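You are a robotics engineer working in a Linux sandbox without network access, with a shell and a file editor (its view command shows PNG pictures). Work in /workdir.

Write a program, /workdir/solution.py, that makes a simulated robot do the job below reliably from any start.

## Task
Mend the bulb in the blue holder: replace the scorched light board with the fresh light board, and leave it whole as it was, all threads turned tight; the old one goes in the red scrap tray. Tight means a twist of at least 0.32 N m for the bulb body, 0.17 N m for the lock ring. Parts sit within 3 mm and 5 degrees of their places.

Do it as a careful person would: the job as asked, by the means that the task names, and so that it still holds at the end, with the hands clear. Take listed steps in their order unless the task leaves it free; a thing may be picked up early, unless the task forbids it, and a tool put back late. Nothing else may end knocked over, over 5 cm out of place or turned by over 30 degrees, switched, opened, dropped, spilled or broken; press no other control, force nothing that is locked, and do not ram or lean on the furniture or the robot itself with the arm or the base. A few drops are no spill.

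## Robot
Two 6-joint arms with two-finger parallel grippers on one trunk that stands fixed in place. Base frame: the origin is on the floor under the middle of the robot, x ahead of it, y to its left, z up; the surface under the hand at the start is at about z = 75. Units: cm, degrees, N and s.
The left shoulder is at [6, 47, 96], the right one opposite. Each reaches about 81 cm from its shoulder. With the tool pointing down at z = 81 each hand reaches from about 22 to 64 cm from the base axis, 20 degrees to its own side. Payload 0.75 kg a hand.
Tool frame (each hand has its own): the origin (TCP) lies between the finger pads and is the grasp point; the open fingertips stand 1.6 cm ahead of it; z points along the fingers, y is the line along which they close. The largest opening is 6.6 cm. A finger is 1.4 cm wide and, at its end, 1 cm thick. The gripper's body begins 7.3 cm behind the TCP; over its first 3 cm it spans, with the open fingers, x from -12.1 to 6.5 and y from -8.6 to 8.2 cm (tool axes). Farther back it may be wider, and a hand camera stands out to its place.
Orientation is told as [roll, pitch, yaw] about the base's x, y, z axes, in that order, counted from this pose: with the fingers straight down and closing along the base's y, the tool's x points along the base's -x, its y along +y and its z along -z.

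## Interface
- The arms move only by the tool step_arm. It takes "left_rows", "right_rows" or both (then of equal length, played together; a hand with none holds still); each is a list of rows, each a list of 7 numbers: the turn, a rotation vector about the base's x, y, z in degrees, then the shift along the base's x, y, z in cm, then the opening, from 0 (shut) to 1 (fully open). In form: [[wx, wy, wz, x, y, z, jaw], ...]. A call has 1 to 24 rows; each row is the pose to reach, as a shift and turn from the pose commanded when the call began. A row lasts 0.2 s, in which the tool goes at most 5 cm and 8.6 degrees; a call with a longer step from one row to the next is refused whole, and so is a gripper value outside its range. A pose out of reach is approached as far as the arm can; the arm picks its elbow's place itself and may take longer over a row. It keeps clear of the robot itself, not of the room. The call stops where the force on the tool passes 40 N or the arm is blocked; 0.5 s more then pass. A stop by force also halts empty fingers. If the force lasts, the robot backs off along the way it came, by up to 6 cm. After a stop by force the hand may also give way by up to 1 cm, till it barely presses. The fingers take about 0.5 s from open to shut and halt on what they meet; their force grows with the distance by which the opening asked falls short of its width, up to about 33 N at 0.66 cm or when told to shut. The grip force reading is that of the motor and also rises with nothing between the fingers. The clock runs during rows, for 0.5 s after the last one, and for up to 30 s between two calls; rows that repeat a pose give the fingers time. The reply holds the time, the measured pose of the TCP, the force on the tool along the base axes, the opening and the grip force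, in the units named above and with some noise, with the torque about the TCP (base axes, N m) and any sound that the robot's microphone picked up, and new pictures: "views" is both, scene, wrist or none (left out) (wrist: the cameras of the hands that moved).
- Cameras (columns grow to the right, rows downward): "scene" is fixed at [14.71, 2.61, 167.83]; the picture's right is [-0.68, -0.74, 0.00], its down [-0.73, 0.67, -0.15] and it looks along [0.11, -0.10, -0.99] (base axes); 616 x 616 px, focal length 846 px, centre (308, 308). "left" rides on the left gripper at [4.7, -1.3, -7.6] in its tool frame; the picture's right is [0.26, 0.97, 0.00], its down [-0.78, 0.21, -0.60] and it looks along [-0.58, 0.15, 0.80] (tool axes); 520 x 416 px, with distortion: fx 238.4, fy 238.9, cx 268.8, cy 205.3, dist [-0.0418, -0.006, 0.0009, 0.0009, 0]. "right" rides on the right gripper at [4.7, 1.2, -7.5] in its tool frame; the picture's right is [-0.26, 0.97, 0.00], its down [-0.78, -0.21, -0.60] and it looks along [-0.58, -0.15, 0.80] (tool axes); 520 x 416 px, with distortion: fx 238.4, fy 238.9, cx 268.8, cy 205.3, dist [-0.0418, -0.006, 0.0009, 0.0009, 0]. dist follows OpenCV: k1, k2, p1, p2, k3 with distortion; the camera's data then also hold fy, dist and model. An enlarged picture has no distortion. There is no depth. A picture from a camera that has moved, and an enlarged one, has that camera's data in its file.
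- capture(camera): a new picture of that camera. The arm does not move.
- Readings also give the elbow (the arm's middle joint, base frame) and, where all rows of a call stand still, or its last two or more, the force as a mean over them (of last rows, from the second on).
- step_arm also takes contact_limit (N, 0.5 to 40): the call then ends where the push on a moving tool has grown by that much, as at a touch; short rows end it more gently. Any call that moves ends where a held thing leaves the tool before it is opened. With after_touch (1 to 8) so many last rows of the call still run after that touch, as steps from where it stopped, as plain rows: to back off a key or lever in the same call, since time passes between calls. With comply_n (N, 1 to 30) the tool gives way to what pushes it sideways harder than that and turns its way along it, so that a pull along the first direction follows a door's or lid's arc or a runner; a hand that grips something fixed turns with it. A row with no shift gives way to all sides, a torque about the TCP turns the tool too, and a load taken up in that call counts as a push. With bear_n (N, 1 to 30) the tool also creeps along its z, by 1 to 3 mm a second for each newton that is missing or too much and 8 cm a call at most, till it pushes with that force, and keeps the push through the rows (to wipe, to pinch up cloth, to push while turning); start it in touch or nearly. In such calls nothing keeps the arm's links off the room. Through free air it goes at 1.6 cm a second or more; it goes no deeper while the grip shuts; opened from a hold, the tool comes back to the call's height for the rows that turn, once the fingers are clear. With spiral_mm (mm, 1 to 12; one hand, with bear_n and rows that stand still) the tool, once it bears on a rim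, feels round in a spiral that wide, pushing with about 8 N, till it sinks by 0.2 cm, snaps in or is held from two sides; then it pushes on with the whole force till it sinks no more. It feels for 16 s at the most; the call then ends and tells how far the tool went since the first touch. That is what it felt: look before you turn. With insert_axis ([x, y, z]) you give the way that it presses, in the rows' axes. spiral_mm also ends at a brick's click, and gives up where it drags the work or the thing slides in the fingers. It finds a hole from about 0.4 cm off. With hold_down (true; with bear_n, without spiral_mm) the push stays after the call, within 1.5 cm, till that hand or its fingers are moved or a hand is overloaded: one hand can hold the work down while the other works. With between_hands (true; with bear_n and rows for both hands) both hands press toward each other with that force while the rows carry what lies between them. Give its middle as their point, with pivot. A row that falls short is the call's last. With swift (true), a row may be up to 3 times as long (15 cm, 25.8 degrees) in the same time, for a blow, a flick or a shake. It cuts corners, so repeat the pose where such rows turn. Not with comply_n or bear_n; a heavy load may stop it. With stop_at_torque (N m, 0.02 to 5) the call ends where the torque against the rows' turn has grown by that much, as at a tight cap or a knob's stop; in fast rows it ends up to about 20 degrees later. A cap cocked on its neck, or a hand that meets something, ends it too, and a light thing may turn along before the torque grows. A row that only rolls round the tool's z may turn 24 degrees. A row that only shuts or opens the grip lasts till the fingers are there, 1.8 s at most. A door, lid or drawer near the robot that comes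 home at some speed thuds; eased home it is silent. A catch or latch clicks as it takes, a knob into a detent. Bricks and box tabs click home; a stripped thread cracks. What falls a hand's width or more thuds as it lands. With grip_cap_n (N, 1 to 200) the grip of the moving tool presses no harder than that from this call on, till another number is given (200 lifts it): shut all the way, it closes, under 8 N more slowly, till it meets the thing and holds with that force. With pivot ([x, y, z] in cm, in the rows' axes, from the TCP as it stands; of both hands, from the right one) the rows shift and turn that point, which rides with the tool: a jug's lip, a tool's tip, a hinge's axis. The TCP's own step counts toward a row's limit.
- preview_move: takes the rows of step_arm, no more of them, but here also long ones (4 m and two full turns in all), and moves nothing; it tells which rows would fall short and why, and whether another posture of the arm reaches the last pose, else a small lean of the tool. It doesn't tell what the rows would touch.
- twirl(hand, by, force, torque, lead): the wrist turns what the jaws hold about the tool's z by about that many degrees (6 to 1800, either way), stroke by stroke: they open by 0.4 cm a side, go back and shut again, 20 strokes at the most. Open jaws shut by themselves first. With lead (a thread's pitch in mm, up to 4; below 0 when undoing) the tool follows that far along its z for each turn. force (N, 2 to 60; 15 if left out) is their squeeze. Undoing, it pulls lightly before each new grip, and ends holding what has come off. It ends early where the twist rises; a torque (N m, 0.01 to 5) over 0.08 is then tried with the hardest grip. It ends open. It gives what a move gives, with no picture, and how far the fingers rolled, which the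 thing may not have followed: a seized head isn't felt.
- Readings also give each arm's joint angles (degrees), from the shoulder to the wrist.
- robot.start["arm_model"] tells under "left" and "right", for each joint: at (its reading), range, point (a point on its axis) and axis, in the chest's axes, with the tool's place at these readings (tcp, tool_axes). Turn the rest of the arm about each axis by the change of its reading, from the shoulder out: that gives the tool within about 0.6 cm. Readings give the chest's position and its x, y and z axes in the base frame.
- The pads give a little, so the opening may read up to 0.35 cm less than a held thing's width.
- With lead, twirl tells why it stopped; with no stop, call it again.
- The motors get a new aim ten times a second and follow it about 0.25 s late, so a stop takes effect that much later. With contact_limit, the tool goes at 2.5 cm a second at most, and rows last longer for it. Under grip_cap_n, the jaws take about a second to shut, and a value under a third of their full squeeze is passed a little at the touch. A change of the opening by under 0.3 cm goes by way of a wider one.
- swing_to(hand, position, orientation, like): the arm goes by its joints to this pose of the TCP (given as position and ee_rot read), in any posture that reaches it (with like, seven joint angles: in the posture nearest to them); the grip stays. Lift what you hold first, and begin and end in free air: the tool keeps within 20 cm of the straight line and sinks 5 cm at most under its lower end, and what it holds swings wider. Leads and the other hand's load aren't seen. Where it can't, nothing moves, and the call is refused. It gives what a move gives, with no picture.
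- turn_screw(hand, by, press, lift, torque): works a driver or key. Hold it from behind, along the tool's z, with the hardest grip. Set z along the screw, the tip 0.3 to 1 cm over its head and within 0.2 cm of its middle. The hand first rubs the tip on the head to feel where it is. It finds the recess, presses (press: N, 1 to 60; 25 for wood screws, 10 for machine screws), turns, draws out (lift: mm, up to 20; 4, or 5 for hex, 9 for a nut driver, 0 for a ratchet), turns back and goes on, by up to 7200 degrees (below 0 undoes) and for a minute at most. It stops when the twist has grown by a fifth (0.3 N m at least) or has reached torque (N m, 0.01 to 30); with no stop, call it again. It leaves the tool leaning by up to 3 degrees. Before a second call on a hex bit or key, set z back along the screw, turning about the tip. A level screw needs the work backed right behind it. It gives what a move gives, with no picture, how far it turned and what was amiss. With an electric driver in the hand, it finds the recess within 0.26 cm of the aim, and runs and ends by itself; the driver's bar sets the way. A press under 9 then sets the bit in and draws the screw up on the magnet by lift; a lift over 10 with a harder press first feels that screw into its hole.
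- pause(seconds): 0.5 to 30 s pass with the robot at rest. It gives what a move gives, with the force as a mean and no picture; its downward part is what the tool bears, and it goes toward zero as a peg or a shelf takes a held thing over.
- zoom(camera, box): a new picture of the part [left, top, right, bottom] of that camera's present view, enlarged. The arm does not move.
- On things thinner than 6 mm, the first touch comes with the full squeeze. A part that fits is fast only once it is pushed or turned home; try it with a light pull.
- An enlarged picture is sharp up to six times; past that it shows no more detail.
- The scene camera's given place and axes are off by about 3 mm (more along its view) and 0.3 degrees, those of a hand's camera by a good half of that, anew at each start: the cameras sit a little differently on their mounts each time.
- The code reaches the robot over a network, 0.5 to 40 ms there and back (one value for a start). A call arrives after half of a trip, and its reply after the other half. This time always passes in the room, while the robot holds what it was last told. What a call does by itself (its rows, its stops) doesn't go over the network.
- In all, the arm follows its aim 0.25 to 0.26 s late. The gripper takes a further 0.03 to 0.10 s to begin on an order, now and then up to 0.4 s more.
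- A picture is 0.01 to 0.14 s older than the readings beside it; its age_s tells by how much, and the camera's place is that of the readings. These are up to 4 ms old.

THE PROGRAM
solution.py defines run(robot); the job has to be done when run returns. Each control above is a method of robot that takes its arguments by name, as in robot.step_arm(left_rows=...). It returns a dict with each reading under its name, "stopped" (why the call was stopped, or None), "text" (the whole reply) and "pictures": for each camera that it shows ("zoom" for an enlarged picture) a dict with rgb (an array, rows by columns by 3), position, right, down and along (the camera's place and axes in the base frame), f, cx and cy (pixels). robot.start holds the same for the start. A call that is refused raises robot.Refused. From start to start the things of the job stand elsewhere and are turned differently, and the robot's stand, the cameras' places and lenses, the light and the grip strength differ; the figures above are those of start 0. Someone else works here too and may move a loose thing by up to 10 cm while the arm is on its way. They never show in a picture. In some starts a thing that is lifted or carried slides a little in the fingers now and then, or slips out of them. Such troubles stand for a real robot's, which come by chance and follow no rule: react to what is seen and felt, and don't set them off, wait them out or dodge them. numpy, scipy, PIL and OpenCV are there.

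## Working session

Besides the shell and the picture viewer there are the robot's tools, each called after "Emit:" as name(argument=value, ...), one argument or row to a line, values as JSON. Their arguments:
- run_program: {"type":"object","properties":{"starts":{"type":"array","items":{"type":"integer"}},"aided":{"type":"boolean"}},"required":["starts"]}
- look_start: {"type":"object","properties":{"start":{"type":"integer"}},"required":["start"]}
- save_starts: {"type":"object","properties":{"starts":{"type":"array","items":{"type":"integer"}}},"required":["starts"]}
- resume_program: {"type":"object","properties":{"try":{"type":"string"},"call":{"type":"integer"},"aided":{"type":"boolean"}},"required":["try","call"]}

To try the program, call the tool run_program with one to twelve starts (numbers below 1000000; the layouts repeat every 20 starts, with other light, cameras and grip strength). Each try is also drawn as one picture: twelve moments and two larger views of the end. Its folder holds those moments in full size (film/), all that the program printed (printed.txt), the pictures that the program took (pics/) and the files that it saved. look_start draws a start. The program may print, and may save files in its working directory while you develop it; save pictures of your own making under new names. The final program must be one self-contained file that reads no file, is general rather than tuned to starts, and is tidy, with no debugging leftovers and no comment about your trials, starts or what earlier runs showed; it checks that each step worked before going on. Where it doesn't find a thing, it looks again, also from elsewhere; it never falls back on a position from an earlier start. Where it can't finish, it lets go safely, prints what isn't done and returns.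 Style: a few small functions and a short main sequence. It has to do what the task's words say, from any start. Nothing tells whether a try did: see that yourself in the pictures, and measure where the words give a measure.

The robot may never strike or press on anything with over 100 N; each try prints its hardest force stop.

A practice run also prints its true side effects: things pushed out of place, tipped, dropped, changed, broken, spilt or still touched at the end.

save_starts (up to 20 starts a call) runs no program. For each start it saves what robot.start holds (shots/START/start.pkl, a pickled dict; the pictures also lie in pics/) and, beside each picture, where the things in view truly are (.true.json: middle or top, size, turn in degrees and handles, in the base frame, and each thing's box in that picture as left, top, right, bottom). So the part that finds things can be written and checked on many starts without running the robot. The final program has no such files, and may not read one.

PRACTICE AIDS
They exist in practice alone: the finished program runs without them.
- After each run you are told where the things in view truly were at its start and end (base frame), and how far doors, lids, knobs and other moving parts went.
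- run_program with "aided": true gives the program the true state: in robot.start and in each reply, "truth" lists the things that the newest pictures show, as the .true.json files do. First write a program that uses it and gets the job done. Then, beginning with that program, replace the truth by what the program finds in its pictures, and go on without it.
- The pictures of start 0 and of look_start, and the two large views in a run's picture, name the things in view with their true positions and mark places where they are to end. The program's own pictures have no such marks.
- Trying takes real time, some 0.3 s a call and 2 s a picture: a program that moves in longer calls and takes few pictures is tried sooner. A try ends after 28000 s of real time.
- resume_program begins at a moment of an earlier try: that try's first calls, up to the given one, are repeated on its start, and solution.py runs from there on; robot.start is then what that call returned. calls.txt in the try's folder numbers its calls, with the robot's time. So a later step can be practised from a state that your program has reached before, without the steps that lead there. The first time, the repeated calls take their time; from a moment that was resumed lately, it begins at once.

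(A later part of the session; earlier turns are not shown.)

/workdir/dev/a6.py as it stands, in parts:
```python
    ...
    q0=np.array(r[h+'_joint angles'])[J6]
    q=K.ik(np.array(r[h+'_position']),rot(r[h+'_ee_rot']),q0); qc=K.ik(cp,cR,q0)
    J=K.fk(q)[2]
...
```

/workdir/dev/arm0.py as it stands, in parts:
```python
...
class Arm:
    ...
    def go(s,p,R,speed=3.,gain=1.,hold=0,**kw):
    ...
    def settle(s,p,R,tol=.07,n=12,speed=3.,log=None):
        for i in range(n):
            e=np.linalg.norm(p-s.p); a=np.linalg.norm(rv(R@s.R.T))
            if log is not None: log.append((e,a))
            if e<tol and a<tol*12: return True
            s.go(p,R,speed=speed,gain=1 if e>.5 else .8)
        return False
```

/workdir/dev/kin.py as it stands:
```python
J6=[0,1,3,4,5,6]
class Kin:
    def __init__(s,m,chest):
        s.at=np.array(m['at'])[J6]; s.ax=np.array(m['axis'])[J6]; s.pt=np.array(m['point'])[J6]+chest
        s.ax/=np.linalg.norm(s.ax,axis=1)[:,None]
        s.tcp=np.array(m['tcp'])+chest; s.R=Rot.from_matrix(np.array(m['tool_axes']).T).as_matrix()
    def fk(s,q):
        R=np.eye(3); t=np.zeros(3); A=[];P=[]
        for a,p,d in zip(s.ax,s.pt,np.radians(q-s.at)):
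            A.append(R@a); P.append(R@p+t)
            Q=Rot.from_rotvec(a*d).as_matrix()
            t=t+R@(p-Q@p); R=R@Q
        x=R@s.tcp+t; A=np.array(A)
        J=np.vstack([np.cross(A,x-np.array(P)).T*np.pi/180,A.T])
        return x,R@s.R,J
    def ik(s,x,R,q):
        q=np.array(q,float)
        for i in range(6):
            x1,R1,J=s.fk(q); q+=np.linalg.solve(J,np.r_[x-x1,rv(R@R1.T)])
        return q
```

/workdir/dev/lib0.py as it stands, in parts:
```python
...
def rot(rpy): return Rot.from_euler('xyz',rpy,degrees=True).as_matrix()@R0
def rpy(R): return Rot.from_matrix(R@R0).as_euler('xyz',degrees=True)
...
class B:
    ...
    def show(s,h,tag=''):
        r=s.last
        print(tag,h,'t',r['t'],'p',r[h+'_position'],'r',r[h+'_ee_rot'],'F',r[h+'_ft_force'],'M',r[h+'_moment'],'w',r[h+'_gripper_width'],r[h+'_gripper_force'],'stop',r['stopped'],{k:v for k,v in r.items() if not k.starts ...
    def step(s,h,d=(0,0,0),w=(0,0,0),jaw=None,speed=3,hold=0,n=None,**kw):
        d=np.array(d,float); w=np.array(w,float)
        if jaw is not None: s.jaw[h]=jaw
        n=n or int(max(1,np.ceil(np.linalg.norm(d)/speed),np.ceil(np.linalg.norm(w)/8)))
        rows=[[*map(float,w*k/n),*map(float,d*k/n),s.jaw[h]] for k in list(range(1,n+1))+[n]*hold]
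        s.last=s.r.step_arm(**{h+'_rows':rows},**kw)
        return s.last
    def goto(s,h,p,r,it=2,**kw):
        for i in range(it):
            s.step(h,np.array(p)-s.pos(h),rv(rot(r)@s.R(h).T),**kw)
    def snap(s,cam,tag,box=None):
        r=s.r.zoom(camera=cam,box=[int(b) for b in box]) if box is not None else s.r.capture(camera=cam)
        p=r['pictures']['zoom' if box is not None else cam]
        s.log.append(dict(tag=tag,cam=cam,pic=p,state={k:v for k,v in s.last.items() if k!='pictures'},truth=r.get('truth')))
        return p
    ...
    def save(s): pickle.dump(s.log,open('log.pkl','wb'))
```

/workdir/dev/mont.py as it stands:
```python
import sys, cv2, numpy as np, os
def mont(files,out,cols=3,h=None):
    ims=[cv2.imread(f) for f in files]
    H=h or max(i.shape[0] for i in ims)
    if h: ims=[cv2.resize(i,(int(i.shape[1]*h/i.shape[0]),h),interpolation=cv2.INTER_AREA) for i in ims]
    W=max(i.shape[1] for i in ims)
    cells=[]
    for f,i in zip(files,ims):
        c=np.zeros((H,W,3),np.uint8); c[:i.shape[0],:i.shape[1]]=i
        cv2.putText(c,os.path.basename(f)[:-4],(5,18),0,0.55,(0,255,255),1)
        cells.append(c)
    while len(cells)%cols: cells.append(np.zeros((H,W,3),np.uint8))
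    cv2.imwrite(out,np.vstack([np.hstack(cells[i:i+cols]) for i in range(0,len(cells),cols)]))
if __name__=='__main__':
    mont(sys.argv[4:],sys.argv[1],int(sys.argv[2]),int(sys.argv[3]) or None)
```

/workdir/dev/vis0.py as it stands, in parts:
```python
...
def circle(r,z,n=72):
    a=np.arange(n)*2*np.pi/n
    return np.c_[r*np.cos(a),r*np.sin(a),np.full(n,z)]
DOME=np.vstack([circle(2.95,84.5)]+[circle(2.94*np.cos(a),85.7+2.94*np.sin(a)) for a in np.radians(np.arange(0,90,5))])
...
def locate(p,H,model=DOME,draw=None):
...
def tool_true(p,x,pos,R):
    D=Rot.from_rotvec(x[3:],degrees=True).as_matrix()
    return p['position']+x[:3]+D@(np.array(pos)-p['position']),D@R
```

Emit:
run_program(
  starts=[1],
)

```text
start 1: the program ran to its end; ended at 209 s after 245 calls; force stops 0; side effects: none; picture: runs/007_start1/film.png
truly, at the start (base frame, cm): bulb body middle [36.0, 0.5, 80.8], turned -90.0 degrees; fresh light board middle [29.1, -9.0, 76.1], turned 176.0 degrees; milky dome middle [36.0, 0.5, 86.6], turned -90.0 degrees; red scrap tray top [32.4, 12.2, 75.4], turned -72.0 degrees; red scrap tray middle [32.4, 12.2, 76.1], turned -72.0 degrees; iron strip switch middle [53.6, 2.5, 78.1], turned to -12.0 degrees (shut -12.0, open 12.0); short stand iron plug middle [53.7, -3.0, 80.1], turned 90.0 degrees; spring stand iron plug middle [53.7, -9.0, 80.1], turned 90.0 degrees; empty bulb housing middle [60.1, 27.8, 76.9], turned 71.0 degrees; worn green sponge middle [66.8, 8.8, 78.0]
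truly, at the end (base frame, cm): bulb body middle [36.0, 0.5, 80.8], turned -90.0 degrees; fresh light board middle [29.1, -9.0, 76.1], turned 176.0 degrees; milky dome middle [36.0, 0.5, 86.6], turned -90.0 degrees; red scrap tray top [32.4, 12.2, 75.4], turned -72.0 degrees; spring stand iron plug middle [53.7, -9.0, 80.1], turned 90.0 degrees; short stand iron plug middle [53.7, -3.0, 80.1], turned 90.0 degrees; iron strip switch middle [53.6, 2.5, 78.1], turned to -12.0 degrees (shut -12.0, open 12.0); spring stand iron cord middle [67.1, 0.2, 78.0]; short stand iron cord middle [68.1, -1.3, 77.1]; flux brush middle [69.1, -3.9, 77.0], turned -85.0 degrees; red scrap tray middle [32.4, 12.2, 76.1], turned -72.0 degrees; worn green sponge middle [66.8, 8.8, 78.0]; spare bulb diffuser middle [74.5, -3.0, 78.3], turned -90.0 degrees; spare led board middle [72.0, 4.9, 79.3], turned -93.0 degrees; spare led bulb middle [75.9, 4.7, 78.4], turned -93.0 degrees; teal sponge middle [69.7, 16.4, 78.3]
truly, parts that move: iron strip switch turns from -12 (shut) to 12 (open) degrees: -12 at the start, -12 to -12 on the way, -12 at the end
4 0.07/0.1 0.09/0.4 0.21/0.6 0.35/0.4
      down [-0.05 -0.04 -1.73] up [0.06 0.14 1.69]
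3 0.17/1.1 0.07/0.3
      down [ 0.02 -0.02 -1.48] up [0.   0.13 1.58]
15 0.26/0.2 0.31/0.5 0.16/0.4 0.09/0.3 0.08/0.4 0.15/0.3 0.31/0.5 0.37/0.7 0.25/0.6 0.12/0.4 0.21/0.4 0.19/0.3 0.13/0.3 0.20/0.4
      down [-0.02 -0.1  -1.57] up [0.04 0.15 1.68]
10 0.32/0.4 0.12/0.2 0.15/0.2 0.14/0.3 0.19/0.4 0.16/0.4 0.12/0.2 0.20/0.4 0.07/0.1
      down [-0.02 -0.1  -1.56] up [0.05 0.13 1.54]
4 0.20/0.4 0.33/0.5 0.06/0.3
      down [-0.01  0.03 -1.49] up [0.13 0.06 1.71]
4 0.68/0.3 0.20/0.3 0.05/0.3
      down [-0.09  0.02 -1.34] up [-0.03 -0.02  1.34]
5 0.14/0.4 0.08/0.5 0.26/0.1 0.01/0.2
      down [-0.1  -0.04 -1.17] up [0.17 0.13 1.82]
7 0.19/0.2 0.14/0.4 0.19/0.1 0.19/0.2 0.19/0.2 0.05/0.1
      down [-0.09 -0.08 -1.57] up [0.19 0.22 1.62]
15 0.21/0.1 0.13/0.6 0.29/0.4 0.16/0.2 0.14/0.3 0.18/0.1 0.11/0.1 0.40/0.4 0.27/0.4 0.11/0.2 0.10/0.3 0.14/0.2 0.24/0.4 0.32/0.4
      down [-0.13 -0.04 -1.47] up [0.11 0.08 1.39]
14 0.15/0.3 0.21/0.4 0.30/0.4 0.18/0.3 0.11/0.1 0.10/0.1 0.16/0.3 0.18/0.3 0.14/0.7 0.32/0.2 0.13/0.2 0.29/0.2 0.05/0.2
      down [ 0.    0.01 -1.37] up [0.06 0.04 1.23]
11 0.22/0.3 0.11/0.3 0.17/0.4 0.10/0.1 0.16/0.1 0.12/0.1 0.10/0.1 0.11/0.2 0.21/0.2 0.05/0.3
      down [-0.08 -0.14 -1.55] up [0.09 0.08 1.33]
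12 0.10/0.5 0.09/0.4 0.11/0.3 0.14/0.2 0.15/0.2 0.16/0.1 0.09/0.4 0.22/0.3 0.09/0.2 0.09/0.3 0.05/0.3
      down [-0.02 -0.07 -1.36] up [ 0.05 -0.04  1.24]
15 0.18/0.7 0.10/0.3 0.11/0.5 0.49/0.6 0.18/0.4 0.15/0.4 0.10/0.2 0.17/0.2 0.17/0.2 0.14/0.3 0.11/0.3 0.37/0.5 0.29/0.1 0.17/0.1
      down [-0.09 -0.18 -2.02] up [0.11 0.14 1.47]
6 0.21/0.2 0.15/0.2 0.36/0.4 0.18/0.4 0.04/0.3
      down [ 0.01 -0.01 -1.54] up [-0.01  0.04  1.43]
15 0.20/0.6 0.22/0.2 0.29/0.4 0.19/0.4 0.24/0.3 0.17/0.1 0.14/0.3 0.22/0.3 0.11/0.1 0.31/0.1 0.32/0.0 0.24/0.2 0.21/0.4 0.05/0.2
      down [ 0.01  0.01 -1.19] up [0.02 0.03 1.12]
3 0.15/0.6 0.06/0.4
      down [-0.01 -0.05 -1.51] up [ 0.   -0.01  1.15]
13 0.33/0.4 0.44/0.5 0.35/0.5 0.28/0.5 0.21/0.6 0.21/0.4 0.09/0.2 0.23/0.2 0.31/0.5 0.18/0.2 0.21/0.3 0.07/0.2
      down [-0.07 -0.06 -1.55] up [0.19 0.19 2.05]
15 0.27/0.3 0.25/0.4 0.25/0.2 0.25/0.5 0.43/0.7 0.18/0.3 0.14/0.3 0.16/0.4 0.28/0.1 0.12/0.4 0.29/0.5 0.34/0.4 0.14/0.3 0.24/0.2
      down [-0.04  0.15 -1.04] up [0.08 0.06 1.19]
10 0.35/0.2 0.29/0.1 0.19/0.5 0.42/0.4 0.49/0.2 0.10/0.1 0.12/0.2 0.10/0.2 0.06/0.2
      down [ 0.05 -0.14 -1.68] up [ 0.07 -0.04  1.17]
```

```bash
cd /workdir; cat $(ls -d runs/* | tail -1)/printed.txt
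```

```text
13 0.31/0.4 0.11/0.4 0.16/0.6 0.14/0.2 0.13/0.4 0.10/0.6 0.17/0.4 0.18/0.1 0.20/0.3 0.30/0.2 0.10/0.3 0.07/0.2
      down [-0.09 -0.13 -1.54] up [0.11 0.2  1.6 ]
14 0.10/0.3 0.19/0.6 0.10/0.4 0.22/0.2 0.14/0.3 0.38/0.4 0.12/0.1 0.17/0.2 0.27/0.2 0.19/0.2 0.19/0.3 0.10/0.4 0.04/0.1
      down [-0.11 -0.01 -1.57] up [0.14 0.12 1.69]
15 0.10/0.3 0.19/0.2 0.08/0.3 0.13/0.4 0.29/0.4 0.08/0.3 0.13/0.5 0.15/0.5 0.14/0.2 0.16/0.4 0.07/0.1 0.09/0.4 0.21/0.6 0.35/0.4
      down [-0.05 -0.04 -1.73] up [0.06 0.14 1.69]
3 0.17/1.1 0.07/0.3
      down [ 0.02 -0.02 -1.48] up [0.   0.13 1.58]
15 0.26/0.2 0.31/0.5 0.16/0.4 0.09/0.3 0.08/0.4 0.15/0.3 0.31/0.5 0.37/0.7 0.25/0.6 0.12/0.4 0.21/0.4 0.19/0.3 0.13/0.3 0.20/0.4
      down [-0.02 -0.1  -1.57] up [0.04 0.15 1.68]
10 0.32/0.4 0.12/0.2 0.15/0.2 0.14/0.3 0.19/0.4 0.16/0.4 0.12/0.2 0.20/0.4 0.07/0.1
      down [-0.02 -0.1  -1.56] up [0.05 0.13 1.54]
4 0.20/0.4 0.33/0.5 0.06/0.3
      down [-0.01  0.03 -1.49] up [0.13 0.06 1.71]
4 0.68/0.3 0.20/0.3 0.05/0.3
      down [-0.09  0.02 -1.34] up [-0.03 -0.02  1.34]
5 0.14/0.4 0.08/0.5 0.26/0.1 0.01/0.2
      down [-0.1  -0.04 -1.17] up [0.17 0.13 1.82]
7 0.19/0.2 0.14/0.4 0.19/0.1 0.19/0.2 0.19/0.2 0.05/0.1
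      down [-0.09 -0.08 -1.57] up [0.19 0.22 1.62]
15 0.21/0.1 0.13/0.6 0.29/0.4 0.16/0.2 0.14/0.3 0.18/0.1 0.11/0.1 0.40/0.4 0.27/0.4 0.11/0.2 0.10/0.3 0.14/0.2 0.24/0.4 0.32/0.4
      down [-0.13 -0.04 -1.47] up [0.11 0.08 1.39]
14 0.15/0.3 0.21/0.4 0.30/0.4 0.18/0.3 0.11/0.1 0.10/0.1 0.16/0.3 0.18/0.3 0.14/0.7 0.32/0.2 0.13/0.2 0.29/0.2 0.05/0.2
      down [ 0.    0.01 -1.37] up [0.06 0.04 1.23]
11 0.22/0.3 0.11/0.3 0.17/0.4 0.10/0.1 0.16/0.1 0.12/0.1 0.10/0.1 0.11/0.2 0.21/0.2 0.05/0.3
      down [-0.08 -0.14 -1.55] up [0.09 0.08 1.33]
12 0.10/0.5 0.09/0.4 0.11/0.3 0.14/0.2 0.15/0.2 0.16/0.1 0.09/0.4 0.22/0.3 0.09/0.2 0.09/0.3 0.05/0.3
      down [-0.02 -0.07 -1.36] up [ 0.05 -0.04  1.24]
15 0.18/0.7 0.10/0.3 0.11/0.5 0.49/0.6 0.18/0.4 0.15/0.4 0.10/0.2 0.17/0.2 0.17/0.2 0.14/0.3 0.11/0.3 0.37/0.5 0.29/0.1 0.17/0.1
      down [-0.09 -0.18 -2.02] up [0.11 0.14 1.47]
6 0.21/0.2 0.15/0.2 0.36/0.4 0.18/0.4 0.04/0.3
      down [ 0.01 -0.01 -1.54] up [-0.01  0.04  1.43]
15 0.20/0.6 0.22/0.2 0.29/0.4 0.19/0.4 0.24/0.3 0.17/0.1 0.14/0.3 0.22/0.3 0.11/0.1 0.31/0.1 0.32/0.0 0.24/0.2 0.21/0.4 0.05/0.2
      down [ 0.01  0.01 -1.19] up [0.02 0.03 1.12]
3 0.15/0.6 0.06/0.4
      down [-0.01 -0.05 -1.51] up [ 0.   -0.01  1.15]
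13 0.33/0.4 0.44/0.5 0.35/0.5 0.28/0.5 0.21/0.6 0.21/0.4 0.09/0.2 0.23/0.2 0.31/0.5 0.18/0.2 0.21/0.3 0.07/0.2
      down [-0.07 -0.06 -1.55] up [0.19 0.19 2.05]
15 0.27/0.3 0.25/0.4 0.25/0.2 0.25/0.5 0.43/0.7 0.18/0.3 0.14/0.3 0.16/0.4 0.28/0.1 0.12/0.4 0.29/0.5 0.34/0.4 0.14/0.3 0.24/0.2
      down [-0.04  0.15 -1.04] up [0.08 0.06 1.19]
10 0.35/0.2 0.29/0.1 0.19/0.5 0.42/0.4 0.49/0.2 0.10/0.1 0.12/0.2 0.10/0.2 0.06/0.2
      down [ 0.05 -0.14 -1.68] up [ 0.07 -0.04  1.17]
```

```bash
cd /workdir; python3 - <<'E'
import pickle
d=pickle.load(open('shots/0/start.pkl','rb'))
open('dev/kinconst.py','w').write('KIN={h:Kin(m,np.array([0,0,96.])) for h,m in %r.items()}\n'%d['arm_model'])
E
cat > dev/common.py <<'E'
OPEN=np.vstack([circle(2.9,83.9),circle(2.9,84.4),circle(2.6,85.6)])
def look(A,H,model):
    b=A.b; p=b.snap(A.h,'look',[130,0,410,224])
    x,q=locate(p,H,model)
    T,R=tool_true(p,x,A.p,A.R)
    A.dp=T-A.p; A.dR=R@A.R.T
    print('look true',T,rpy(R),'off',A.dp,x[3:],np.array(q))
def to(A,P,yaw=0,tol=.12,n=8,**kw):
    P=np.array(P,float)-A.dp; R=A.dR.T@rot([0,0,yaw])
    if tol: A.settle(P,R,tol=tol,n=n,**kw)
    else: A.go(P,R,**kw)
def grip(A,w,**kw):
    A.jaw=w/6.6; A.b.jaw[A.h]=A.jaw; A.b.step(A.h,jaw=A.jaw,hold=2,**kw)
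def tr(b,names=('body','dome','ring','light board')):
    for t in b.last.get('truth',[]):
        if any(n in t['name'] for n in names) and 'spring' not in t['name']: print('     ',t['name'],t['centre'],t['yaw'],t['tilt'])
def side(b,tag=''):
    b.snap('left',tag,[160,130,320,258]); 
E
cat > dev/e6.py <<'E'
def run(robot):
    b=B(robot); A=Arm(b,'right')
    H=np.array([36,-4.5,0])
    b.goto('left',[36,18,95],[0,0,-90],it=1)
    R=Rot.from_euler('x',-40,degrees=True).as_matrix()@rot([0,0,-90])
    b.goto('left',[36,10,84],rpy(R))
    to(A,H+[0,0,94],tol=0); look(A,H,DOME)
    to(A,H+[0,0,91]); look(A,H,DOME); to(A,H+[0,0,90]); to(A,H+[0,0,86.4],speed=1)
    grip(A,0,grip_cap_n=15); b.show('right','grip')
    to(A,H+[0,0,90],tol=0,speed=.5); b.show('right','pull')
    b.snap('right','held dome')
    to(A,[26,-10,90],tol=0); to(A,[26,-10,78.5],tol=0); b.snap('right','held dome low'); tr(b)
    to(A,[26,-10,75.5],tol=0,speed=.3,contact_limit=6); b.show('right','down')
    grip(A,6.6); to(A,[26,-10,84],tol=0); b.snap('right','parked dome'); to(A,[26,-10,92],tol=0)
    to(A,H+[0,0,92]); look(A,H,OPEN); to(A,H+[0,0,89]); look(A,H,OPEN); to(A,H+[0,0,86.3],speed=1,tol=.08,n=15)
    look(A,H,OPEN)
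    side(b); tr(b)
    grip(A,0,grip_cap_n=25); b.show('right','grip'); side(b); b.snap('right','ring gripped')
    for i in range(14):
        b.step('right',w=[0,0,5 if i<6 else 12],hold=2); b.show('right','turn'); 
        if i%3==2: side(b); tr(b,('body','ring'))
    b.save()
E
cat > dev/mk.sh <<'E'
cd /workdir; cat dev/lib0.py dev/kin.py dev/kinconst.py dev/arm0.py dev/vis0.py dev/common.py dev/$1.py > solution.py
E
sh dev/mk.sh e6
```

```text
(no output)
```

Emit:
run_program(
  starts=[0],
  aided=true,
)

```text
start 0: the program ran to its end; ended at 62 s after 70 calls; force stops 0; side effects: mend old is still touched; picture: runs/008_start0/film.png
truly, at the start (base frame, cm): bulb body middle [36.0, -4.5, 80.8], turned -90.0 degrees; fresh light board middle [33.1, -18.3, 76.1], turned 46.0 degrees; milky dome middle [36.0, -4.5, 86.6], turned -90.0 degrees; red scrap tray top [39.3, 11.3, 75.4], turned -108.0 degrees; red scrap tray middle [39.3, 11.3, 76.1], turned -108.0 degrees; spring stand iron plug middle [53.7, -14.0, 80.1], turned 90.0 degrees; iron strip switch middle [53.6, -2.5, 78.1], turned to -12.0 degrees (shut -12.0, open 12.0); short stand iron plug middle [53.7, -8.0, 80.1], turned 90.0 degrees; empty bulb housing middle [60.1, 22.8, 76.9], turned 71.0 degrees; worn green sponge middle [66.8, 3.8, 78.0]; spring stand iron cord middle [67.1, -4.8, 78.0]; teal sponge middle [69.7, 11.4, 78.3]; short stand iron cord middle [68.1, -6.3, 77.1]; bottle cap middle [76.6, 10.8, 91.3], turned -90.0 degrees; spare led board middle [72.0, -0.1, 79.3], turned -93.0 degrees; flux brush middle [69.1, -8.9, 77.0], turned -85.0 degrees
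truly, at the end (base frame, cm): bulb body middle [36.0, -4.5, 80.8], turned -90.0 degrees; fresh light board middle [33.1, -18.3, 76.1], turned 46.0 degrees; lock ring middle [36.0, -4.5, 84.9], turned 26.0 degrees; milky dome middle [26.0, -10.0, 77.1], turned -87.0 degrees; scorched light board middle [36.0, -4.5, 85.0], turned -90.0 degrees; red scrap tray top [39.3, 11.3, 75.4], turned -108.0 degrees; red scrap tray middle [39.3, 11.3, 76.1], turned -108.0 degrees; short stand iron plug middle [53.7, -8.0, 80.1], turned 90.0 degrees; iron strip switch middle [53.6, -2.5, 78.1], turned to -12.0 degrees (shut -12.0, open 12.0); spring stand iron plug middle [53.7, -14.0, 80.1], turned 90.0 degrees; empty bulb housing middle [60.1, 22.8, 76.9], turned 71.0 degrees; worn green sponge middle [66.8, 3.8, 78.0]; spring stand iron cord middle [67.1, -4.8, 78.0]; teal sponge middle [69.7, 11.4, 78.3]; short stand iron cord middle [68.1, -6.3, 77.1]; flux brush middle [69.1, -8.9, 77.0], turned -85.0 degrees
truly, parts that move: iron strip switch turns from -12 (shut) to 12 (open) degrees: -12 at the start, -12 to -12 on the way, -12 at the end
ring [36.0, -4.5, 84.9] -90.0 0
      milky dome [26.0, -10.0, 77.1] -87.0 0
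      scorched light board [36.0, -4.5, 85.0] -90.0 0
grip right t 44.6 p [35.16, -5.03, 87.08] r [1.3, 2.4, -4.0] F [3.8, 4.1, 0.2] M [-0.4, 0.19, -0.03] w 5.08 22.7 stop None {}
turn right t 45.7 p [35.12, -5.06, 87.11] r [1.5, 2.6, -1.0] F [-3.7, -5.5, -3.1] M [0.31, 0.02, -0.36] w 5.05 22.2 stop None {}
turn right t 46.8 p [34.93, -5.13, 87.09] r [1.5, 3.0, 3.9] F [-2.1, -4.4, 0.1] M [0.16, -0.04, -0.38] w 4.96 20.0 stop None {}
turn right t 47.9 p [34.8, -5.22, 87.14] r [1.7, 3.4, 9.0] F [-8.7, -11.8, -2.7] M [0.24, 0.02, -0.42] w 4.95 19.3 stop None {}
      bulb body [36.0, -4.5, 80.8] -90.0 0
      lock ring [36.0, -4.5, 84.9] -86.0 0
turn right t 49.0 p [34.82, -5.29, 87.14] r [1.7, 3.6, 13.5] F [-7.6, -10.9, -0.7] M [0.31, 0.2, -0.45] w 4.95 19.3 stop None {}
turn right t 50.1 p [34.84, -5.38, 87.15] r [2.1, 3.6, 19.5] F [-8.5, -13.0, 0.1] M [0.21, 0.09, -0.34] w 4.95 19.9 stop None {}
turn right t 51.2 p [34.89, -5.45, 87.19] r [2.1, 4.1, 24.8] F [-9.3, -15.5, 0.0] M [0.2, 0.15, -0.26] w 4.95 19.2 stop None {}
      bulb body [36.0, -4.5, 80.8] -90.0 0
      lock ring [36.0, -4.5, 84.9] -71.0 0
turn right t 52.6 p [35.03, -5.62, 87.24] r [2.7, 4.3, 37.4] F [-11.0, -18.4, 0.1] M [0.16, 0.28, -0.13] w 4.95 19.1 stop None {}
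turn right t 53.9 p [35.19, -5.75, 87.24] r [3.2, 4.7, 49.3] F [-11.8, -19.3, 0.2] M [0.1, 0.23, -0.16] w 4.95 19.6 stop None {}
turn right t 55.2 p [35.36, -5.87, 87.28] r [4.0, 4.3, 61.2] F [-9.2, -17.7, 0.3] M [0.0, 0.06, -0.11] w 4.95 19.2 stop None {}
      bulb body [36.0, -4.5, 80.8] -90.0 0
      lock ring [36.0, -4.5, 84.9] -34.0 0
turn right t 56.5 p [35.58, -5.91, 87.33] r [4.6, 4.3, 73.2] F [-9.6, -18.4, -5.8] M [0.02, -0.01, -0.1] w 4.95 19.5 stop None {}
turn right t 57.8 p [35.79, -5.92, 87.38] r [5.1, 3.9, 84.5] F [-9.6, -18.3, -5.8] M [0.21, 0.0, -0.15] w 4.96 19.4 stop None {}
turn right t 59.1 p [36.01, -5.93, 87.39] r [5.4, 3.3, 96.8] F [-7.5, -16.2, -5.9] M [0.1, 0.04, -0.09] w 4.97 18.9 stop None {}
      bulb body [36.0, -4.5, 80.8] -90.0 0
      lock ring [36.0, -4.5, 84.9] 3.0 0
turn right t 60.5 p [36.18, -5.9, 87.42] r [5.5, 2.7, 108.8] F [-2.4, -10.6, -5.0] M [-0.05, 0.22, -0.04] w 4.97 18.6 stop None {}
turn right t 61.8 p [35.47, -4.82, 87.84] r [4.9, 1.6, 121.8] F [3.2, 3.7, 1.4] M [-0.15, 0.2, 0.01] w 2.51 0.1 stop stopped in row 4 (right hand): the held thing left the tool; the commanded pose is now the measured one {}
```

```bash
cd /workdir; R=$(ls -d runs/* | tail -1); head -32 $R/printed.txt; tail -2 $R/calls.txt
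```

```text
look true [35.95 -4.16 93.2 ] [-3.44 -5.41  1.85] off [ 0.13  0.5  -0.29] [-2.65 -5.26  1.71] [ 2.    1.42 78.    0.54]
look true [35.9  -4.6  90.72] [-0.59  0.15  0.16] off [ 0.06  0.39 -0.5 ] [-3.15 -5.11  2.01] [ 2.    1.26 77.    0.37]
grip right t 14.4 p [35.91, -5.0, 86.76] r [2.9, 5.2, -2.2] F [2.4, 3.1, 9.5] M [-0.21, 0.11, 0.01] w 5.85 13.0 stop None {}
pull right t 16.5 p [36.11, -4.82, 90.33] r [3.1, 5.2, -2.4] F [1.1, 1.8, -4.3] M [0.16, -0.09, 0.0] w 5.85 13.0 stop None {'heard': 'pop'}
      bulb body [36.0, -4.5, 80.8] -90.0 0
      fresh light board [33.1, -18.3, 76.1] 46.0 0
      lock ring [36.0, -4.5, 84.9] -90.0 0
      milky dome [25.8, -10.5, 78.9] -88.0 1
      scorched light board [36.0, -4.5, 85.0] -90.0 0
      desoldering pump [65.6, 32.5, 76.3] -173.0 1
down right t 21.7 p [26.06, -10.39, 77.28] r [3.0, 4.9, -2.1] F [1.4, 1.4, 1.0] M [-0.1, -0.09, 0.04] w 5.85 12.6 stop stopped in row 8 (right hand): the force on the tool changed by as much as was asked; the commanded pose now lies on the row's line, as far along as the tool got {}
look true [35.82 -4.49 92.31] [-0.05 -0.27 -0.52] off [-0.05  0.4  -0.1 ] [-3.17 -5.59  1.72] [ 3.    0.43 75.    0.57]
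look true [36.8  -4.84 88.11] [1.08 4.26 1.83] off [ 0.72  0.03 -0.96] [-2.01 -1.65  3.41] [ 2.    6.81 43.    1.54]
look true [35.2  -4.21 87.17] [-0.38 -2.97 -0.5 ] off [-0.01  0.44  0.05] [-2.34 -4.79  2.67] [ 2.    1.69 44.    0.74]
      bulb body [36.0, -4.5, 80.8] -90.0 0
      fresh light board [33.1, -18.3, 76.1] 46.0 0
      lock ring [36.0, -4.5, 84.9] -90.0 0
      milky dome [26.0, -10.0, 77.1] -87.0 0
      scorched light board [36.0, -4.5, 85.0] -90.0 0
grip right t 44.6 p [35.16, -5.03, 87.08] r [1.3, 2.4, -4.0] F [3.8, 4.1, 0.2] M [-0.4, 0.19, -0.03] w 5.08 22.7 stop None {}
turn right t 45.7 p [35.12, -5.06, 87.11] r [1.5, 2.6, -1.0] F [-3.7, -5.5, -3.1] M [0.31, 0.02, -0.36] w 5.05 22.2 stop None {}
turn right t 46.8 p [34.93, -5.13, 87.09] r [1.5, 3.0, 3.9] F [-2.1, -4.4, 0.1] M [0.16, -0.04, -0.38] w 4.96 20.0 stop None {}
turn right t 47.9 p [34.8, -5.22, 87.14] r [1.7, 3.4, 9.0] F [-8.7, -11.8, -2.7] M [0.24, 0.02, -0.42] w 4.95 19.3 stop None {}
      bulb body [36.0, -4.5, 80.8] -90.0 0
      lock ring [36.0, -4.5, 84.9] -86.0 0
turn right t 49.0 p [34.82, -5.29, 87.14] r [1.7, 3.6, 13.5] F [-7.6, -10.9, -0.7] M [0.31, 0.2, -0.45] w 4.95 19.3 stop None {}
turn right t 50.1 p [34.84, -5.38, 87.15] r [2.1, 3.6, 19.5] F [-8.5, -13.0, 0.1] M [0.21, 0.09, -0.34] w 4.95 19.9 stop None {}
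turn right t 51.2 p [34.89, -5.45, 87.19] r [2.1, 4.1, 24.8] F [-9.3, -15.5, 0.0] M [0.2, 0.15, -0.26] w 4.95 19.2 stop None {}
      bulb body [36.0, -4.5, 80.8] -90.0 0
      lock ring [36.0, -4.5, 84.9] -71.0 0
turn right t 52.6 p [35.03, -5.62, 87.24] r [2.7, 4.3, 37.4] F [-11.0, -18.4, 0.1] M [0.16, 0.28, -0.13] w 4.95 19.1 stop None {}
turn right t 53.9 p [35.19, -5.75, 87.24] r [3.2, 4.7, 49.3] F [-11.8, -19.3, 0.2] M [0.1, 0.23, -0.16] w 4.95 19.6 stop None {}
69 60.5 s step_arm
70 61.8 s step_arm
```

```bash
cd /workdir; P=runs/008_start0/pics; ls $P/*.png | tr '\n' ' '; python3 dev/mont.py dev/m.png 4 0 $(ls $P/*.png | sed -n '6,13p' )
```

```text
runs/008_start0/pics/000_left.png runs/008_start0/pics/000_right.png runs/008_start0/pics/000_scene.png runs/008_start0/pics/006_zoom.png runs/008_start0/pics/012_zoom.png runs/008_start0/pics/018_right.png runs/008_start0/pics/021_right.png runs/008_start0/pics/026_right.png runs/008_start0/pics/034_zoom.png runs/008_start0/pics/037_zoom.png runs/008_start0/pics/056_zoom.png runs/008_start0/pics/057_zoom.png runs/008_start0/pics/059_zoom.png runs/008_start0/pics/060_right.png runs/008_start0/pics/065_zoom.png runs/008_start0/pics/069_zoom.png runs/008_start0/pics/074_zoom.png runs/008_start0/pics/079_zoom.png 
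```

View /workdir/dev/m.png

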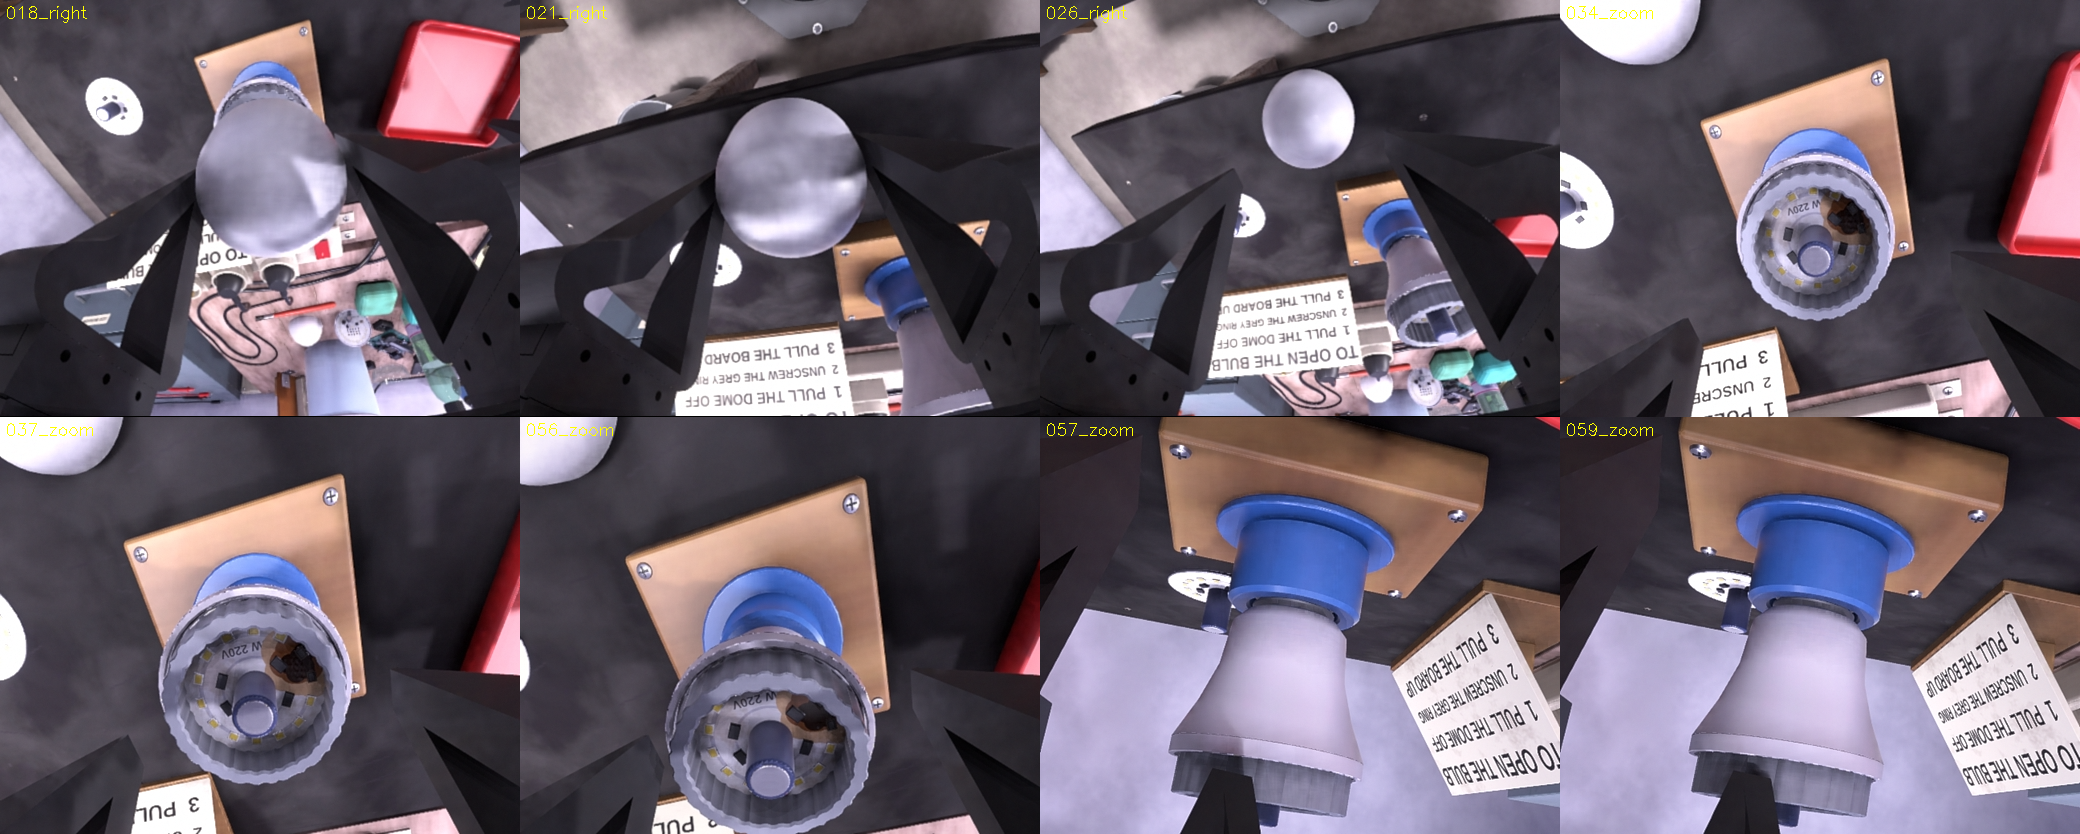

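```bash
cd /workdir; mkdir -p src; cat > src/p1_geom.py <<'E'
import cv2
import numpy as np
from scipy import ndimage
from scipy.optimize import least_squares
from scipy.spatial.transform import Rotation

# ---------------------------------------------------------------- poses (4 x 4; cm and degrees)

FINGERS_DOWN = np.diag([-1.0, 1.0, -1.0])


def turn(rotvec):
    return Rotation.from_rotvec(np.array(rotvec, float), degrees=True).as_matrix()


def rotvec(matrix):
    return Rotation.from_matrix(matrix[:3, :3]).as_rotvec(degrees=True)


def pose(point=(0, 0, 0), axes=np.eye(3)):
    out = np.eye(4)
    out[:3, :3], out[:3, 3] = axes, point
    return out


def lift(height):
    return pose((0, 0, height))


def upright(point, yaw):
    """A tool pose with the fingers straight down."""
    return pose(point, turn((0, 0, yaw)) @ FINGERS_DOWN)


def nudge(start, step):
    """The pose shifted by step[:3] and turned about its own origin by step[3:]."""
    return pose(start[:3, 3] + step[:3], turn(step[3:]) @ start[:3, :3])


def gap(start, goal):
    """The step that nudges start to goal."""
    return np.r_[goal[:3, 3] - start[:3, 3], rotvec(goal[:3, :3] @ start[:3, :3].T)]


def place(frame, points):
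    return np.asarray(points, float) @ frame[:3, :3].T + frame[:3, 3]


def heading(tool):
    """The yaw of a tool pose."""
    return np.degrees(np.arctan2(-tool[0, 1], tool[1, 1]))


def tilt(frame):
    return np.degrees(np.arccos(min(1.0, abs(frame[2, 2]))))


def length(vector):
    return float(np.linalg.norm(vector))


def lathe(*profile):
    """Points on the circles (radius, height) of a turned shape."""
    angles = np.radians(np.arange(0, 360, 7.5))
    return np.array([(r * np.cos(a), r * np.sin(a), z) for r, z in profile for a in angles])


def block(xs, ys, zs):
    return np.array([(x, y, z) for x in xs for y in ys for z in zs], float)
E
cat > src/p3_vision.py <<'E'


# ---------------------------------------------------------------- fitting outlines to pictures

class View:
    """A picture with its camera."""

    def __init__(self, picture):
        self.rgb = picture["rgb"]
        self.camera = pose(picture["position"], np.c_[picture["right"], picture["down"], picture["along"]])
        self.focal = np.array([picture["f"], picture.get("fy", picture["f"])])
        self.centre = np.array([picture["cx"], picture["cy"]])
        self.radial = picture.get("dist", (0, 0))[:2]
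        self.size = np.array(self.rgb.shape[1::-1])
        self.smooth = cv2.GaussianBlur(self.rgb.astype(np.float32), (0, 0), 0.9)

    def project(self, points):
        local = (np.asarray(points, float) - self.camera[:3, 3]) @ self.camera[:3, :3]
        flat = local[..., :2] / np.maximum(local[..., 2:], 0.3)
        r2 = np.minimum((flat ** 2).sum(-1, keepdims=True), 3.0)
        return self.centre + self.focal * flat * (1 + r2 * (self.radial[0] + r2 * self.radial[1]))

    def colours(self, pixels):
        """The colours at an n x m grid of pixel positions; NaN outside the picture."""
        grid = (pixels - 0.5).astype(np.float32)
        return cv2.remap(self.smooth, grid, None, cv2.INTER_LINEAR, borderValue=(np.nan,) * 3)

    def pixels_per_cm(self, point):
        return self.focal[0] / max(1.0, (point - self.camera[:3, 3]) @ self.camera[:3, 2])

    def mask(self, bodies, margin=0):
        """The pixels covered by convex bodies."""
        mask = np.zeros(self.rgb.shape[:2], np.uint8)
        for body in bodies:
            hull = cv2.convexHull(np.clip(self.project(body), -2e4, 2e4).astype(np.int32))
            cv2.fillConvexPoly(mask, hull, 1)
            if margin:
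                cv2.polylines(mask, [hull], True, 1, 2 * margin)
        return mask


def outline(view, frame, shape, hidden):
    """Points on the visible outline of a convex shape, and their outward normals in the picture."""
    pixels = view.project(place(frame, shape))
    ring = cv2.convexHull(pixels.astype(np.float32), returnPoints=False).ravel()
    ring = np.r_[ring, ring[0]]
    sides = np.diff(pixels[ring], axis=0)
    run = np.r_[0, np.cumsum(np.linalg.norm(sides, axis=1) + 1e-6)]
    marks = np.linspace(0, run[-1], int(np.clip(run[-1] / 4, 40, 200)), endpoint=False)
    side = np.searchsorted(run, marks, "right") - 1
    points = np.c_[tuple(np.interp(marks, run, shape[ring, k]) for k in range(3))]
    normals = sides[side][:, ::-1] * (1, -1) / np.diff(run)[side, None]
    spots = view.project(place(frame, points))
    normals *= np.sign(((spots - pixels.mean(0)) * normals).sum(1))[:, None]
    cols, rows = np.clip(spots, 0, view.size - 1).astype(int).T
    seen = ((spots > 3) & (spots < view.size - 3)).all(1) & (hidden[rows, cols] == 0)
    return points[seen], normals[seen]


def edge_strength(view, spots, normals, offsets, tint):
    """How sharply the tint (with None: any colour) falls outward, at offsets along each normal."""
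    line = spots[:, None] + normals[:, None] * offsets[None, :, None]
    fall = view.colours(line - 0.7 * normals[:, None]) - view.colours(line + 0.7 * normals[:, None])
    strength = np.linalg.norm(fall, axis=2) / 1.5 if tint is None else fall @ np.array(tint, np.float32)
    return np.maximum(np.nan_to_num(strength), 0)


def best_shift(view, spots, normals, tint, reach):
    """The shift in the picture, of reach pixels at most, that lays an outline on the most edges."""
    offsets = np.arange(-reach - 1.0, reach + 2)
    votes = np.sqrt(np.minimum(edge_strength(view, spots, normals, offsets, tint), 30))
    votes = ndimage.gaussian_filter1d(ndimage.maximum_filter1d(votes, 3, axis=1), 1 + reach / 25, axis=1)
    steps = np.arange(-reach, reach + 1, 1 + reach // 25)
    shifts = np.array([(x, y) for x in steps for y in steps if x * x + y * y <= reach ** 2])
    columns = np.rint(shifts @ normals.T + reach + 1).astype(int)
    return shifts[votes[np.arange(len(spots)), columns].sum(1).argmax()]


def find_edges(view, spots, normals, tint, window):
    """The strongest edge near each spot, to a fraction of a pixel, and whether there is one."""
    offsets = np.arange(-window, window + 0.25, 0.5)
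    strength = edge_strength(view, spots, normals, offsets, tint)
    peak = (strength * (1 - 0.4 * (offsets / window) ** 2))[:, 1:-1].argmax(1) + 1
    before, top, after = (strength[np.arange(len(spots)), peak + k] for k in (-1, 0, 1))
    fine = np.clip((after - before) / (4 * np.maximum(2 * top - before - after, 1e-3)), -0.5, 0.5)
    found = (top > EDGE_MIN) & (top >= 0.95 * np.maximum(before, after))
    return spots + normals * (offsets[peak] + fine)[:, None], found


def fit(view, model, guess, spread, reach, blinds=()):
    """The pose at which a model's outlines lie on the picture's edges, and the share of each that does.

    model lists (convex shape, tint), the nearest first; spread tells how far the guess may be off
    (3 shifts, 3 turns); the outlines are sought within reach cm; blinds are bodies in front.
    """
    step, blind = np.zeros(6), view.mask(blinds, 3)
    for window in (7, 5, 3, 2.5):
        frame, hidden, matches = nudge(guess, step), blind, []
        for shape, tint in model:
            points, normals = outline(view, frame, shape, hidden)
            hidden = hidden | view.mask([place(frame, shape)], 3)
            if len(points) < 8:
                matches.append((points[:0], normals[:0], normals[:0], 8))
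                continue
            spots = view.project(place(frame, points))
            if window == 7:
                pixels = int(reach * view.pixels_per_cm(place(frame, shape).mean(0))) + 1
                spots = spots + best_shift(view, spots, normals, tint, pixels)
            edges, found = find_edges(view, spots, normals, tint, min(window, 3 + 4 * reach))
            matches.append((points[found], normals[found], edges[found], len(points)))

        def misfits(trial):
            moved = nudge(guess, trial)
            return [((view.project(place(moved, p)) - e) * n).sum(1) for p, n, e, _ in matches]

        def residuals(trial):
            misfit = np.concatenate(misfits(trial))
            soft = misfit * np.sqrt(np.log1p(misfit ** 2 + 1e-9) / (misfit ** 2 + 1e-9))
            return np.r_[0.6 * soft, trial / spread]

        step = least_squares(residuals, step, x_scale=[0.1] * 3 + [1] * 3, max_nfev=25).x
    return nudge(guess, step), [(np.abs(m) < 1.3).sum() / match[3] for m, match in zip(misfits(step), matches)]
E
cat > dev/dv.py <<'E'
import pickle, json, sys, glob
for f in ['src/p1_geom.py','src/p3_vision.py']: exec(open('/workdir/'+f).read())
np.set_printoptions(precision=2, suppress=True, linewidth=170)
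EDGE_MIN=5
def loadpic(path):
    p={k:(np.array(v) if isinstance(v,list) else v) for k,v in json.load(open(path[:-4]+'.json')).items()}
    p['rgb']=np.ascontiguousarray(cv2.imread(path)[...,::-1]); return p
def draw(view,model,frame,blinds=(),k=1,im=None):
    if im is None: im=cv2.resize(view.rgb,None,fx=k,fy=k,interpolation=cv2.INTER_CUBIC)
    hidden=view.mask(blinds,3)
    for shape,tint in model:
        pts,n=outline(view,frame,shape,hidden); hidden=hidden|view.mask([place(frame,shape)],3)
        for u in view.project(place(frame,pts)): cv2.circle(im,tuple(np.int32((u*k-.5)*16)),10,(0,255,0),-1,cv2.LINE_AA,4)
    return im
def sheet(ims,cols,out='/workdir/dev/m.png',h=None):
    if h: ims=[cv2.resize(i,(int(i.shape[1]*h/i.shape[0]),h),interpolation=cv2.INTER_AREA) for i in ims]
    H=max(i.shape[0] for i in ims);W=max(i.shape[1] for i in ims); C=[]
    for i in ims:
        c=np.zeros((H,W,3),np.uint8); c[:i.shape[0],:i.shape[1]]=i; C.append(c)
    while len(C)%cols: C.append(C[0]*0)
    cv2.imwrite(out,np.vstack([np.hstack(C[i:i+cols]) for i in range(0,len(C),cols)])[...,::-1])
def toolpose(st,h): return pose(st[h+'_position'],Rotation.from_euler('xyz',st[h+'_ee_rot'],degrees=True).as_matrix()@FINGERS_DOWN)
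E
cat > dev/a7.py <<'E'
exec(open('dev/dv.py').read())
WOOD=(1,0,-1); BLUE=(-.6,0,.6)
def mk(P,kind):
    ph,pz,fr,fz,dr,dz,rr,rz=P
    plate=block((-ph,ph),(-ph,ph),(75-84.4,pz-84.4))
    flange=lathe((fr,pz-84.4),(fr,fz-84.4))
    if kind=='dome': top=lathe((2.9,-.45),(2.9,0),(dr,0.05),*[(dr*np.cos(a),dz+dr*np.sin(a)) for a in np.radians(np.arange(0,90,7.5))],(1.8,-4))
    else: top=lathe((2.9,-.45),(2.9,0),(rr,rz),(1.8,-4))
    return [(top,None),(flange,BLUE),(plate,WOOD)]
P0=np.array([4.5,76.6,2.9,76.85,2.94,1.3,2.58,1.2])
S=[]
for run,sel in [('003',None),('004',None),('008',None)]:
    for e in pickle.load(open(f'runs/{run}_start0/log.pkl','rb')):
        if e['cam']!='right': continue
        if run=='004' and e['tag'] not in('servo',): continue
        if run=='008' and e['tag']!='look': continue
        kind='open' if run=='008' and e['state']['t']>20 else 'dome'
        S.append((View(e['pic']),kind,toolpose(e['state'],'right'),e['tag']))
ims=[];fits=[]
import time
for v,kind,tool,tag in S:
    t=time.time()
    m=mk(P0,kind); g=pose((36,-4.5,84.4))
    g1,s=fit(v,m[2:],g,np.array([1,1,.7,4,4,3]),2.5)
    f,s=fit(v,m,g1,np.array([1,1,.7,4,4,3]),1.0)
    print(tag,kind,v.radial[0]!=0,tool[:3,3],gap(g,f),np.array(s),round(time.time()-t,2))
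    ims.append(draw(v,m,f)); fits.append(f)
sheet([ims[i] for i in (1,5,9,11,-6,-3,-2,-1)],4)
E
python3 dev/a7.py
```

```text
100,0,0 dome True [ 36.01  -4.37 100.05] [-1.52  0.17  0.59  2.72  1.28 -0.66] [0.97 0.   0.45] 0.15
100,0,0 dome False [ 36.01  -4.37 100.05] [-0.27 -0.03  0.64  3.79 -2.61 -0.96] [0.06 0.   0.44] 0.19
94,0,0 dome True [36.   -4.57 93.43] [-0.9  -0.09  0.3   2.99  5.55 -1.55] [0.99 1.   0.98] 0.11
94,0,0 dome False [36.   -4.57 93.43] [-0.9  -0.09  0.27  2.98  5.54 -1.64] [0.99 1.   0.95] 0.17
94,-5,0 dome True [30.96 -4.55 94.08] [-1.11 -0.32 -0.09  2.31  3.56 -2.13] [0.78 0.38 0.97] 0.11
94,-5,0 dome False [30.96 -4.55 94.08] [-1.08 -0.32 -0.19  2.35  3.4  -2.08] [0.77 0.22 0.92] 0.13
94,0,45 dome True [36.04 -4.62 94.02] [-1.01  0.    0.35  3.03  5.87 -1.27] [0.99 1.   1.  ] 0.1
94,0,45 dome False [36.04 -4.62 94.02] [-1.03  0.01  0.33  3.07  5.82 -1.34] [0.99 1.   0.95] 0.13
94,0,90 dome True [36.12 -4.43 93.77] [-1.04 -0.02  0.31  2.94  6.06 -1.45] [0.99 1.   1.  ] 0.11
94,0,90 dome False [36.12 -4.43 93.77] [-1.04 -0.04  0.3   3.03  5.94 -1.53] [1.   1.   0.94] 0.14
94,0,-45 dome True [35.99 -4.5  92.82] [-0.81 -0.19  0.3   2.78  5.95 -1.6 ] [0.98 1.   0.98] 0.11
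94,0,-45 dome False [35.99 -4.5  92.82] [-0.81 -0.2   0.27  2.86  5.85 -1.64] [0.97 1.   0.85] 0.22
94,0,-90 dome True [35.92 -4.32 94.16] [-1.   -0.18  0.26  2.74  6.06 -1.41] [0.97 1.   1.  ] 0.11
94,0,-90 dome False [35.92 -4.32 94.16] [-1.   -0.18  0.21  2.85  6.07 -1.42] [0.96 1.   0.96] 0.15
servo dome True [36.02 -4.54 95.96] [-1.16  0.01  0.36  2.98  5.64 -1.05] [0.96 1.   0.98] 0.11
servo dome True [36.22 -5.18 93.61] [-0.85  0.11  0.57  3.35  5.73 -1.52] [0.97 1.   0.98] 0.11
servo dome True [35.82 -4.84 93.47] [-0.83  0.05  0.54  3.31  5.58 -1.52] [0.96 1.   0.98] 0.11
servo dome True [35.74 -4.82 93.32] [-0.83  0.08  0.54  3.33  5.52 -1.54] [0.94 1.   0.98] 0.11
servo dome True [35.74 -4.82 93.32] [-0.83  0.08  0.54  3.34  5.52 -1.51] [0.95 1.   0.98] 0.11
servo dome True [35.92 -4.87 90.95] [-0.55 -0.03  0.45  3.25  5.42 -1.96] [0.97 1.   0.99] 0.12
servo dome True [35.94 -4.88 90.46] [-0.49 -0.08  0.48  3.24  5.44 -2.08] [0.94 1.   1.  ] 0.13
servo dome True [35.96 -4.9  86.78] [-0.08 -0.23  0.44  3.12  5.23 -2.66] [0.97 1.   1.  ] 0.12
look dome False [35.82 -4.66 93.49] [ 1.5   0.67  0.16 -2.88  1.3  -2.39] [0.2  0.   0.41] 0.22
look dome False [35.84 -4.99 91.22] [-0.6  -0.05  0.49  3.27  5.54 -1.92] [0.98 1.   0.97] 0.16
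look open False [35.87 -4.89 92.41] [-0.63  0.1  -0.08  3.46  6.39 -1.6 ] [0.7  0.68 0.78] 0.23
look open False [36.08 -4.87 89.07] [-0.11  0.1  -0.83  3.73  7.59 -2.01] [0.59 0.11 0.77] 0.21
look open False [35.21 -4.65 87.12] [-0.21 -0.37 -0.08  2.98  4.66 -2.72] [0.67 0.63 0.78] 0.25
```

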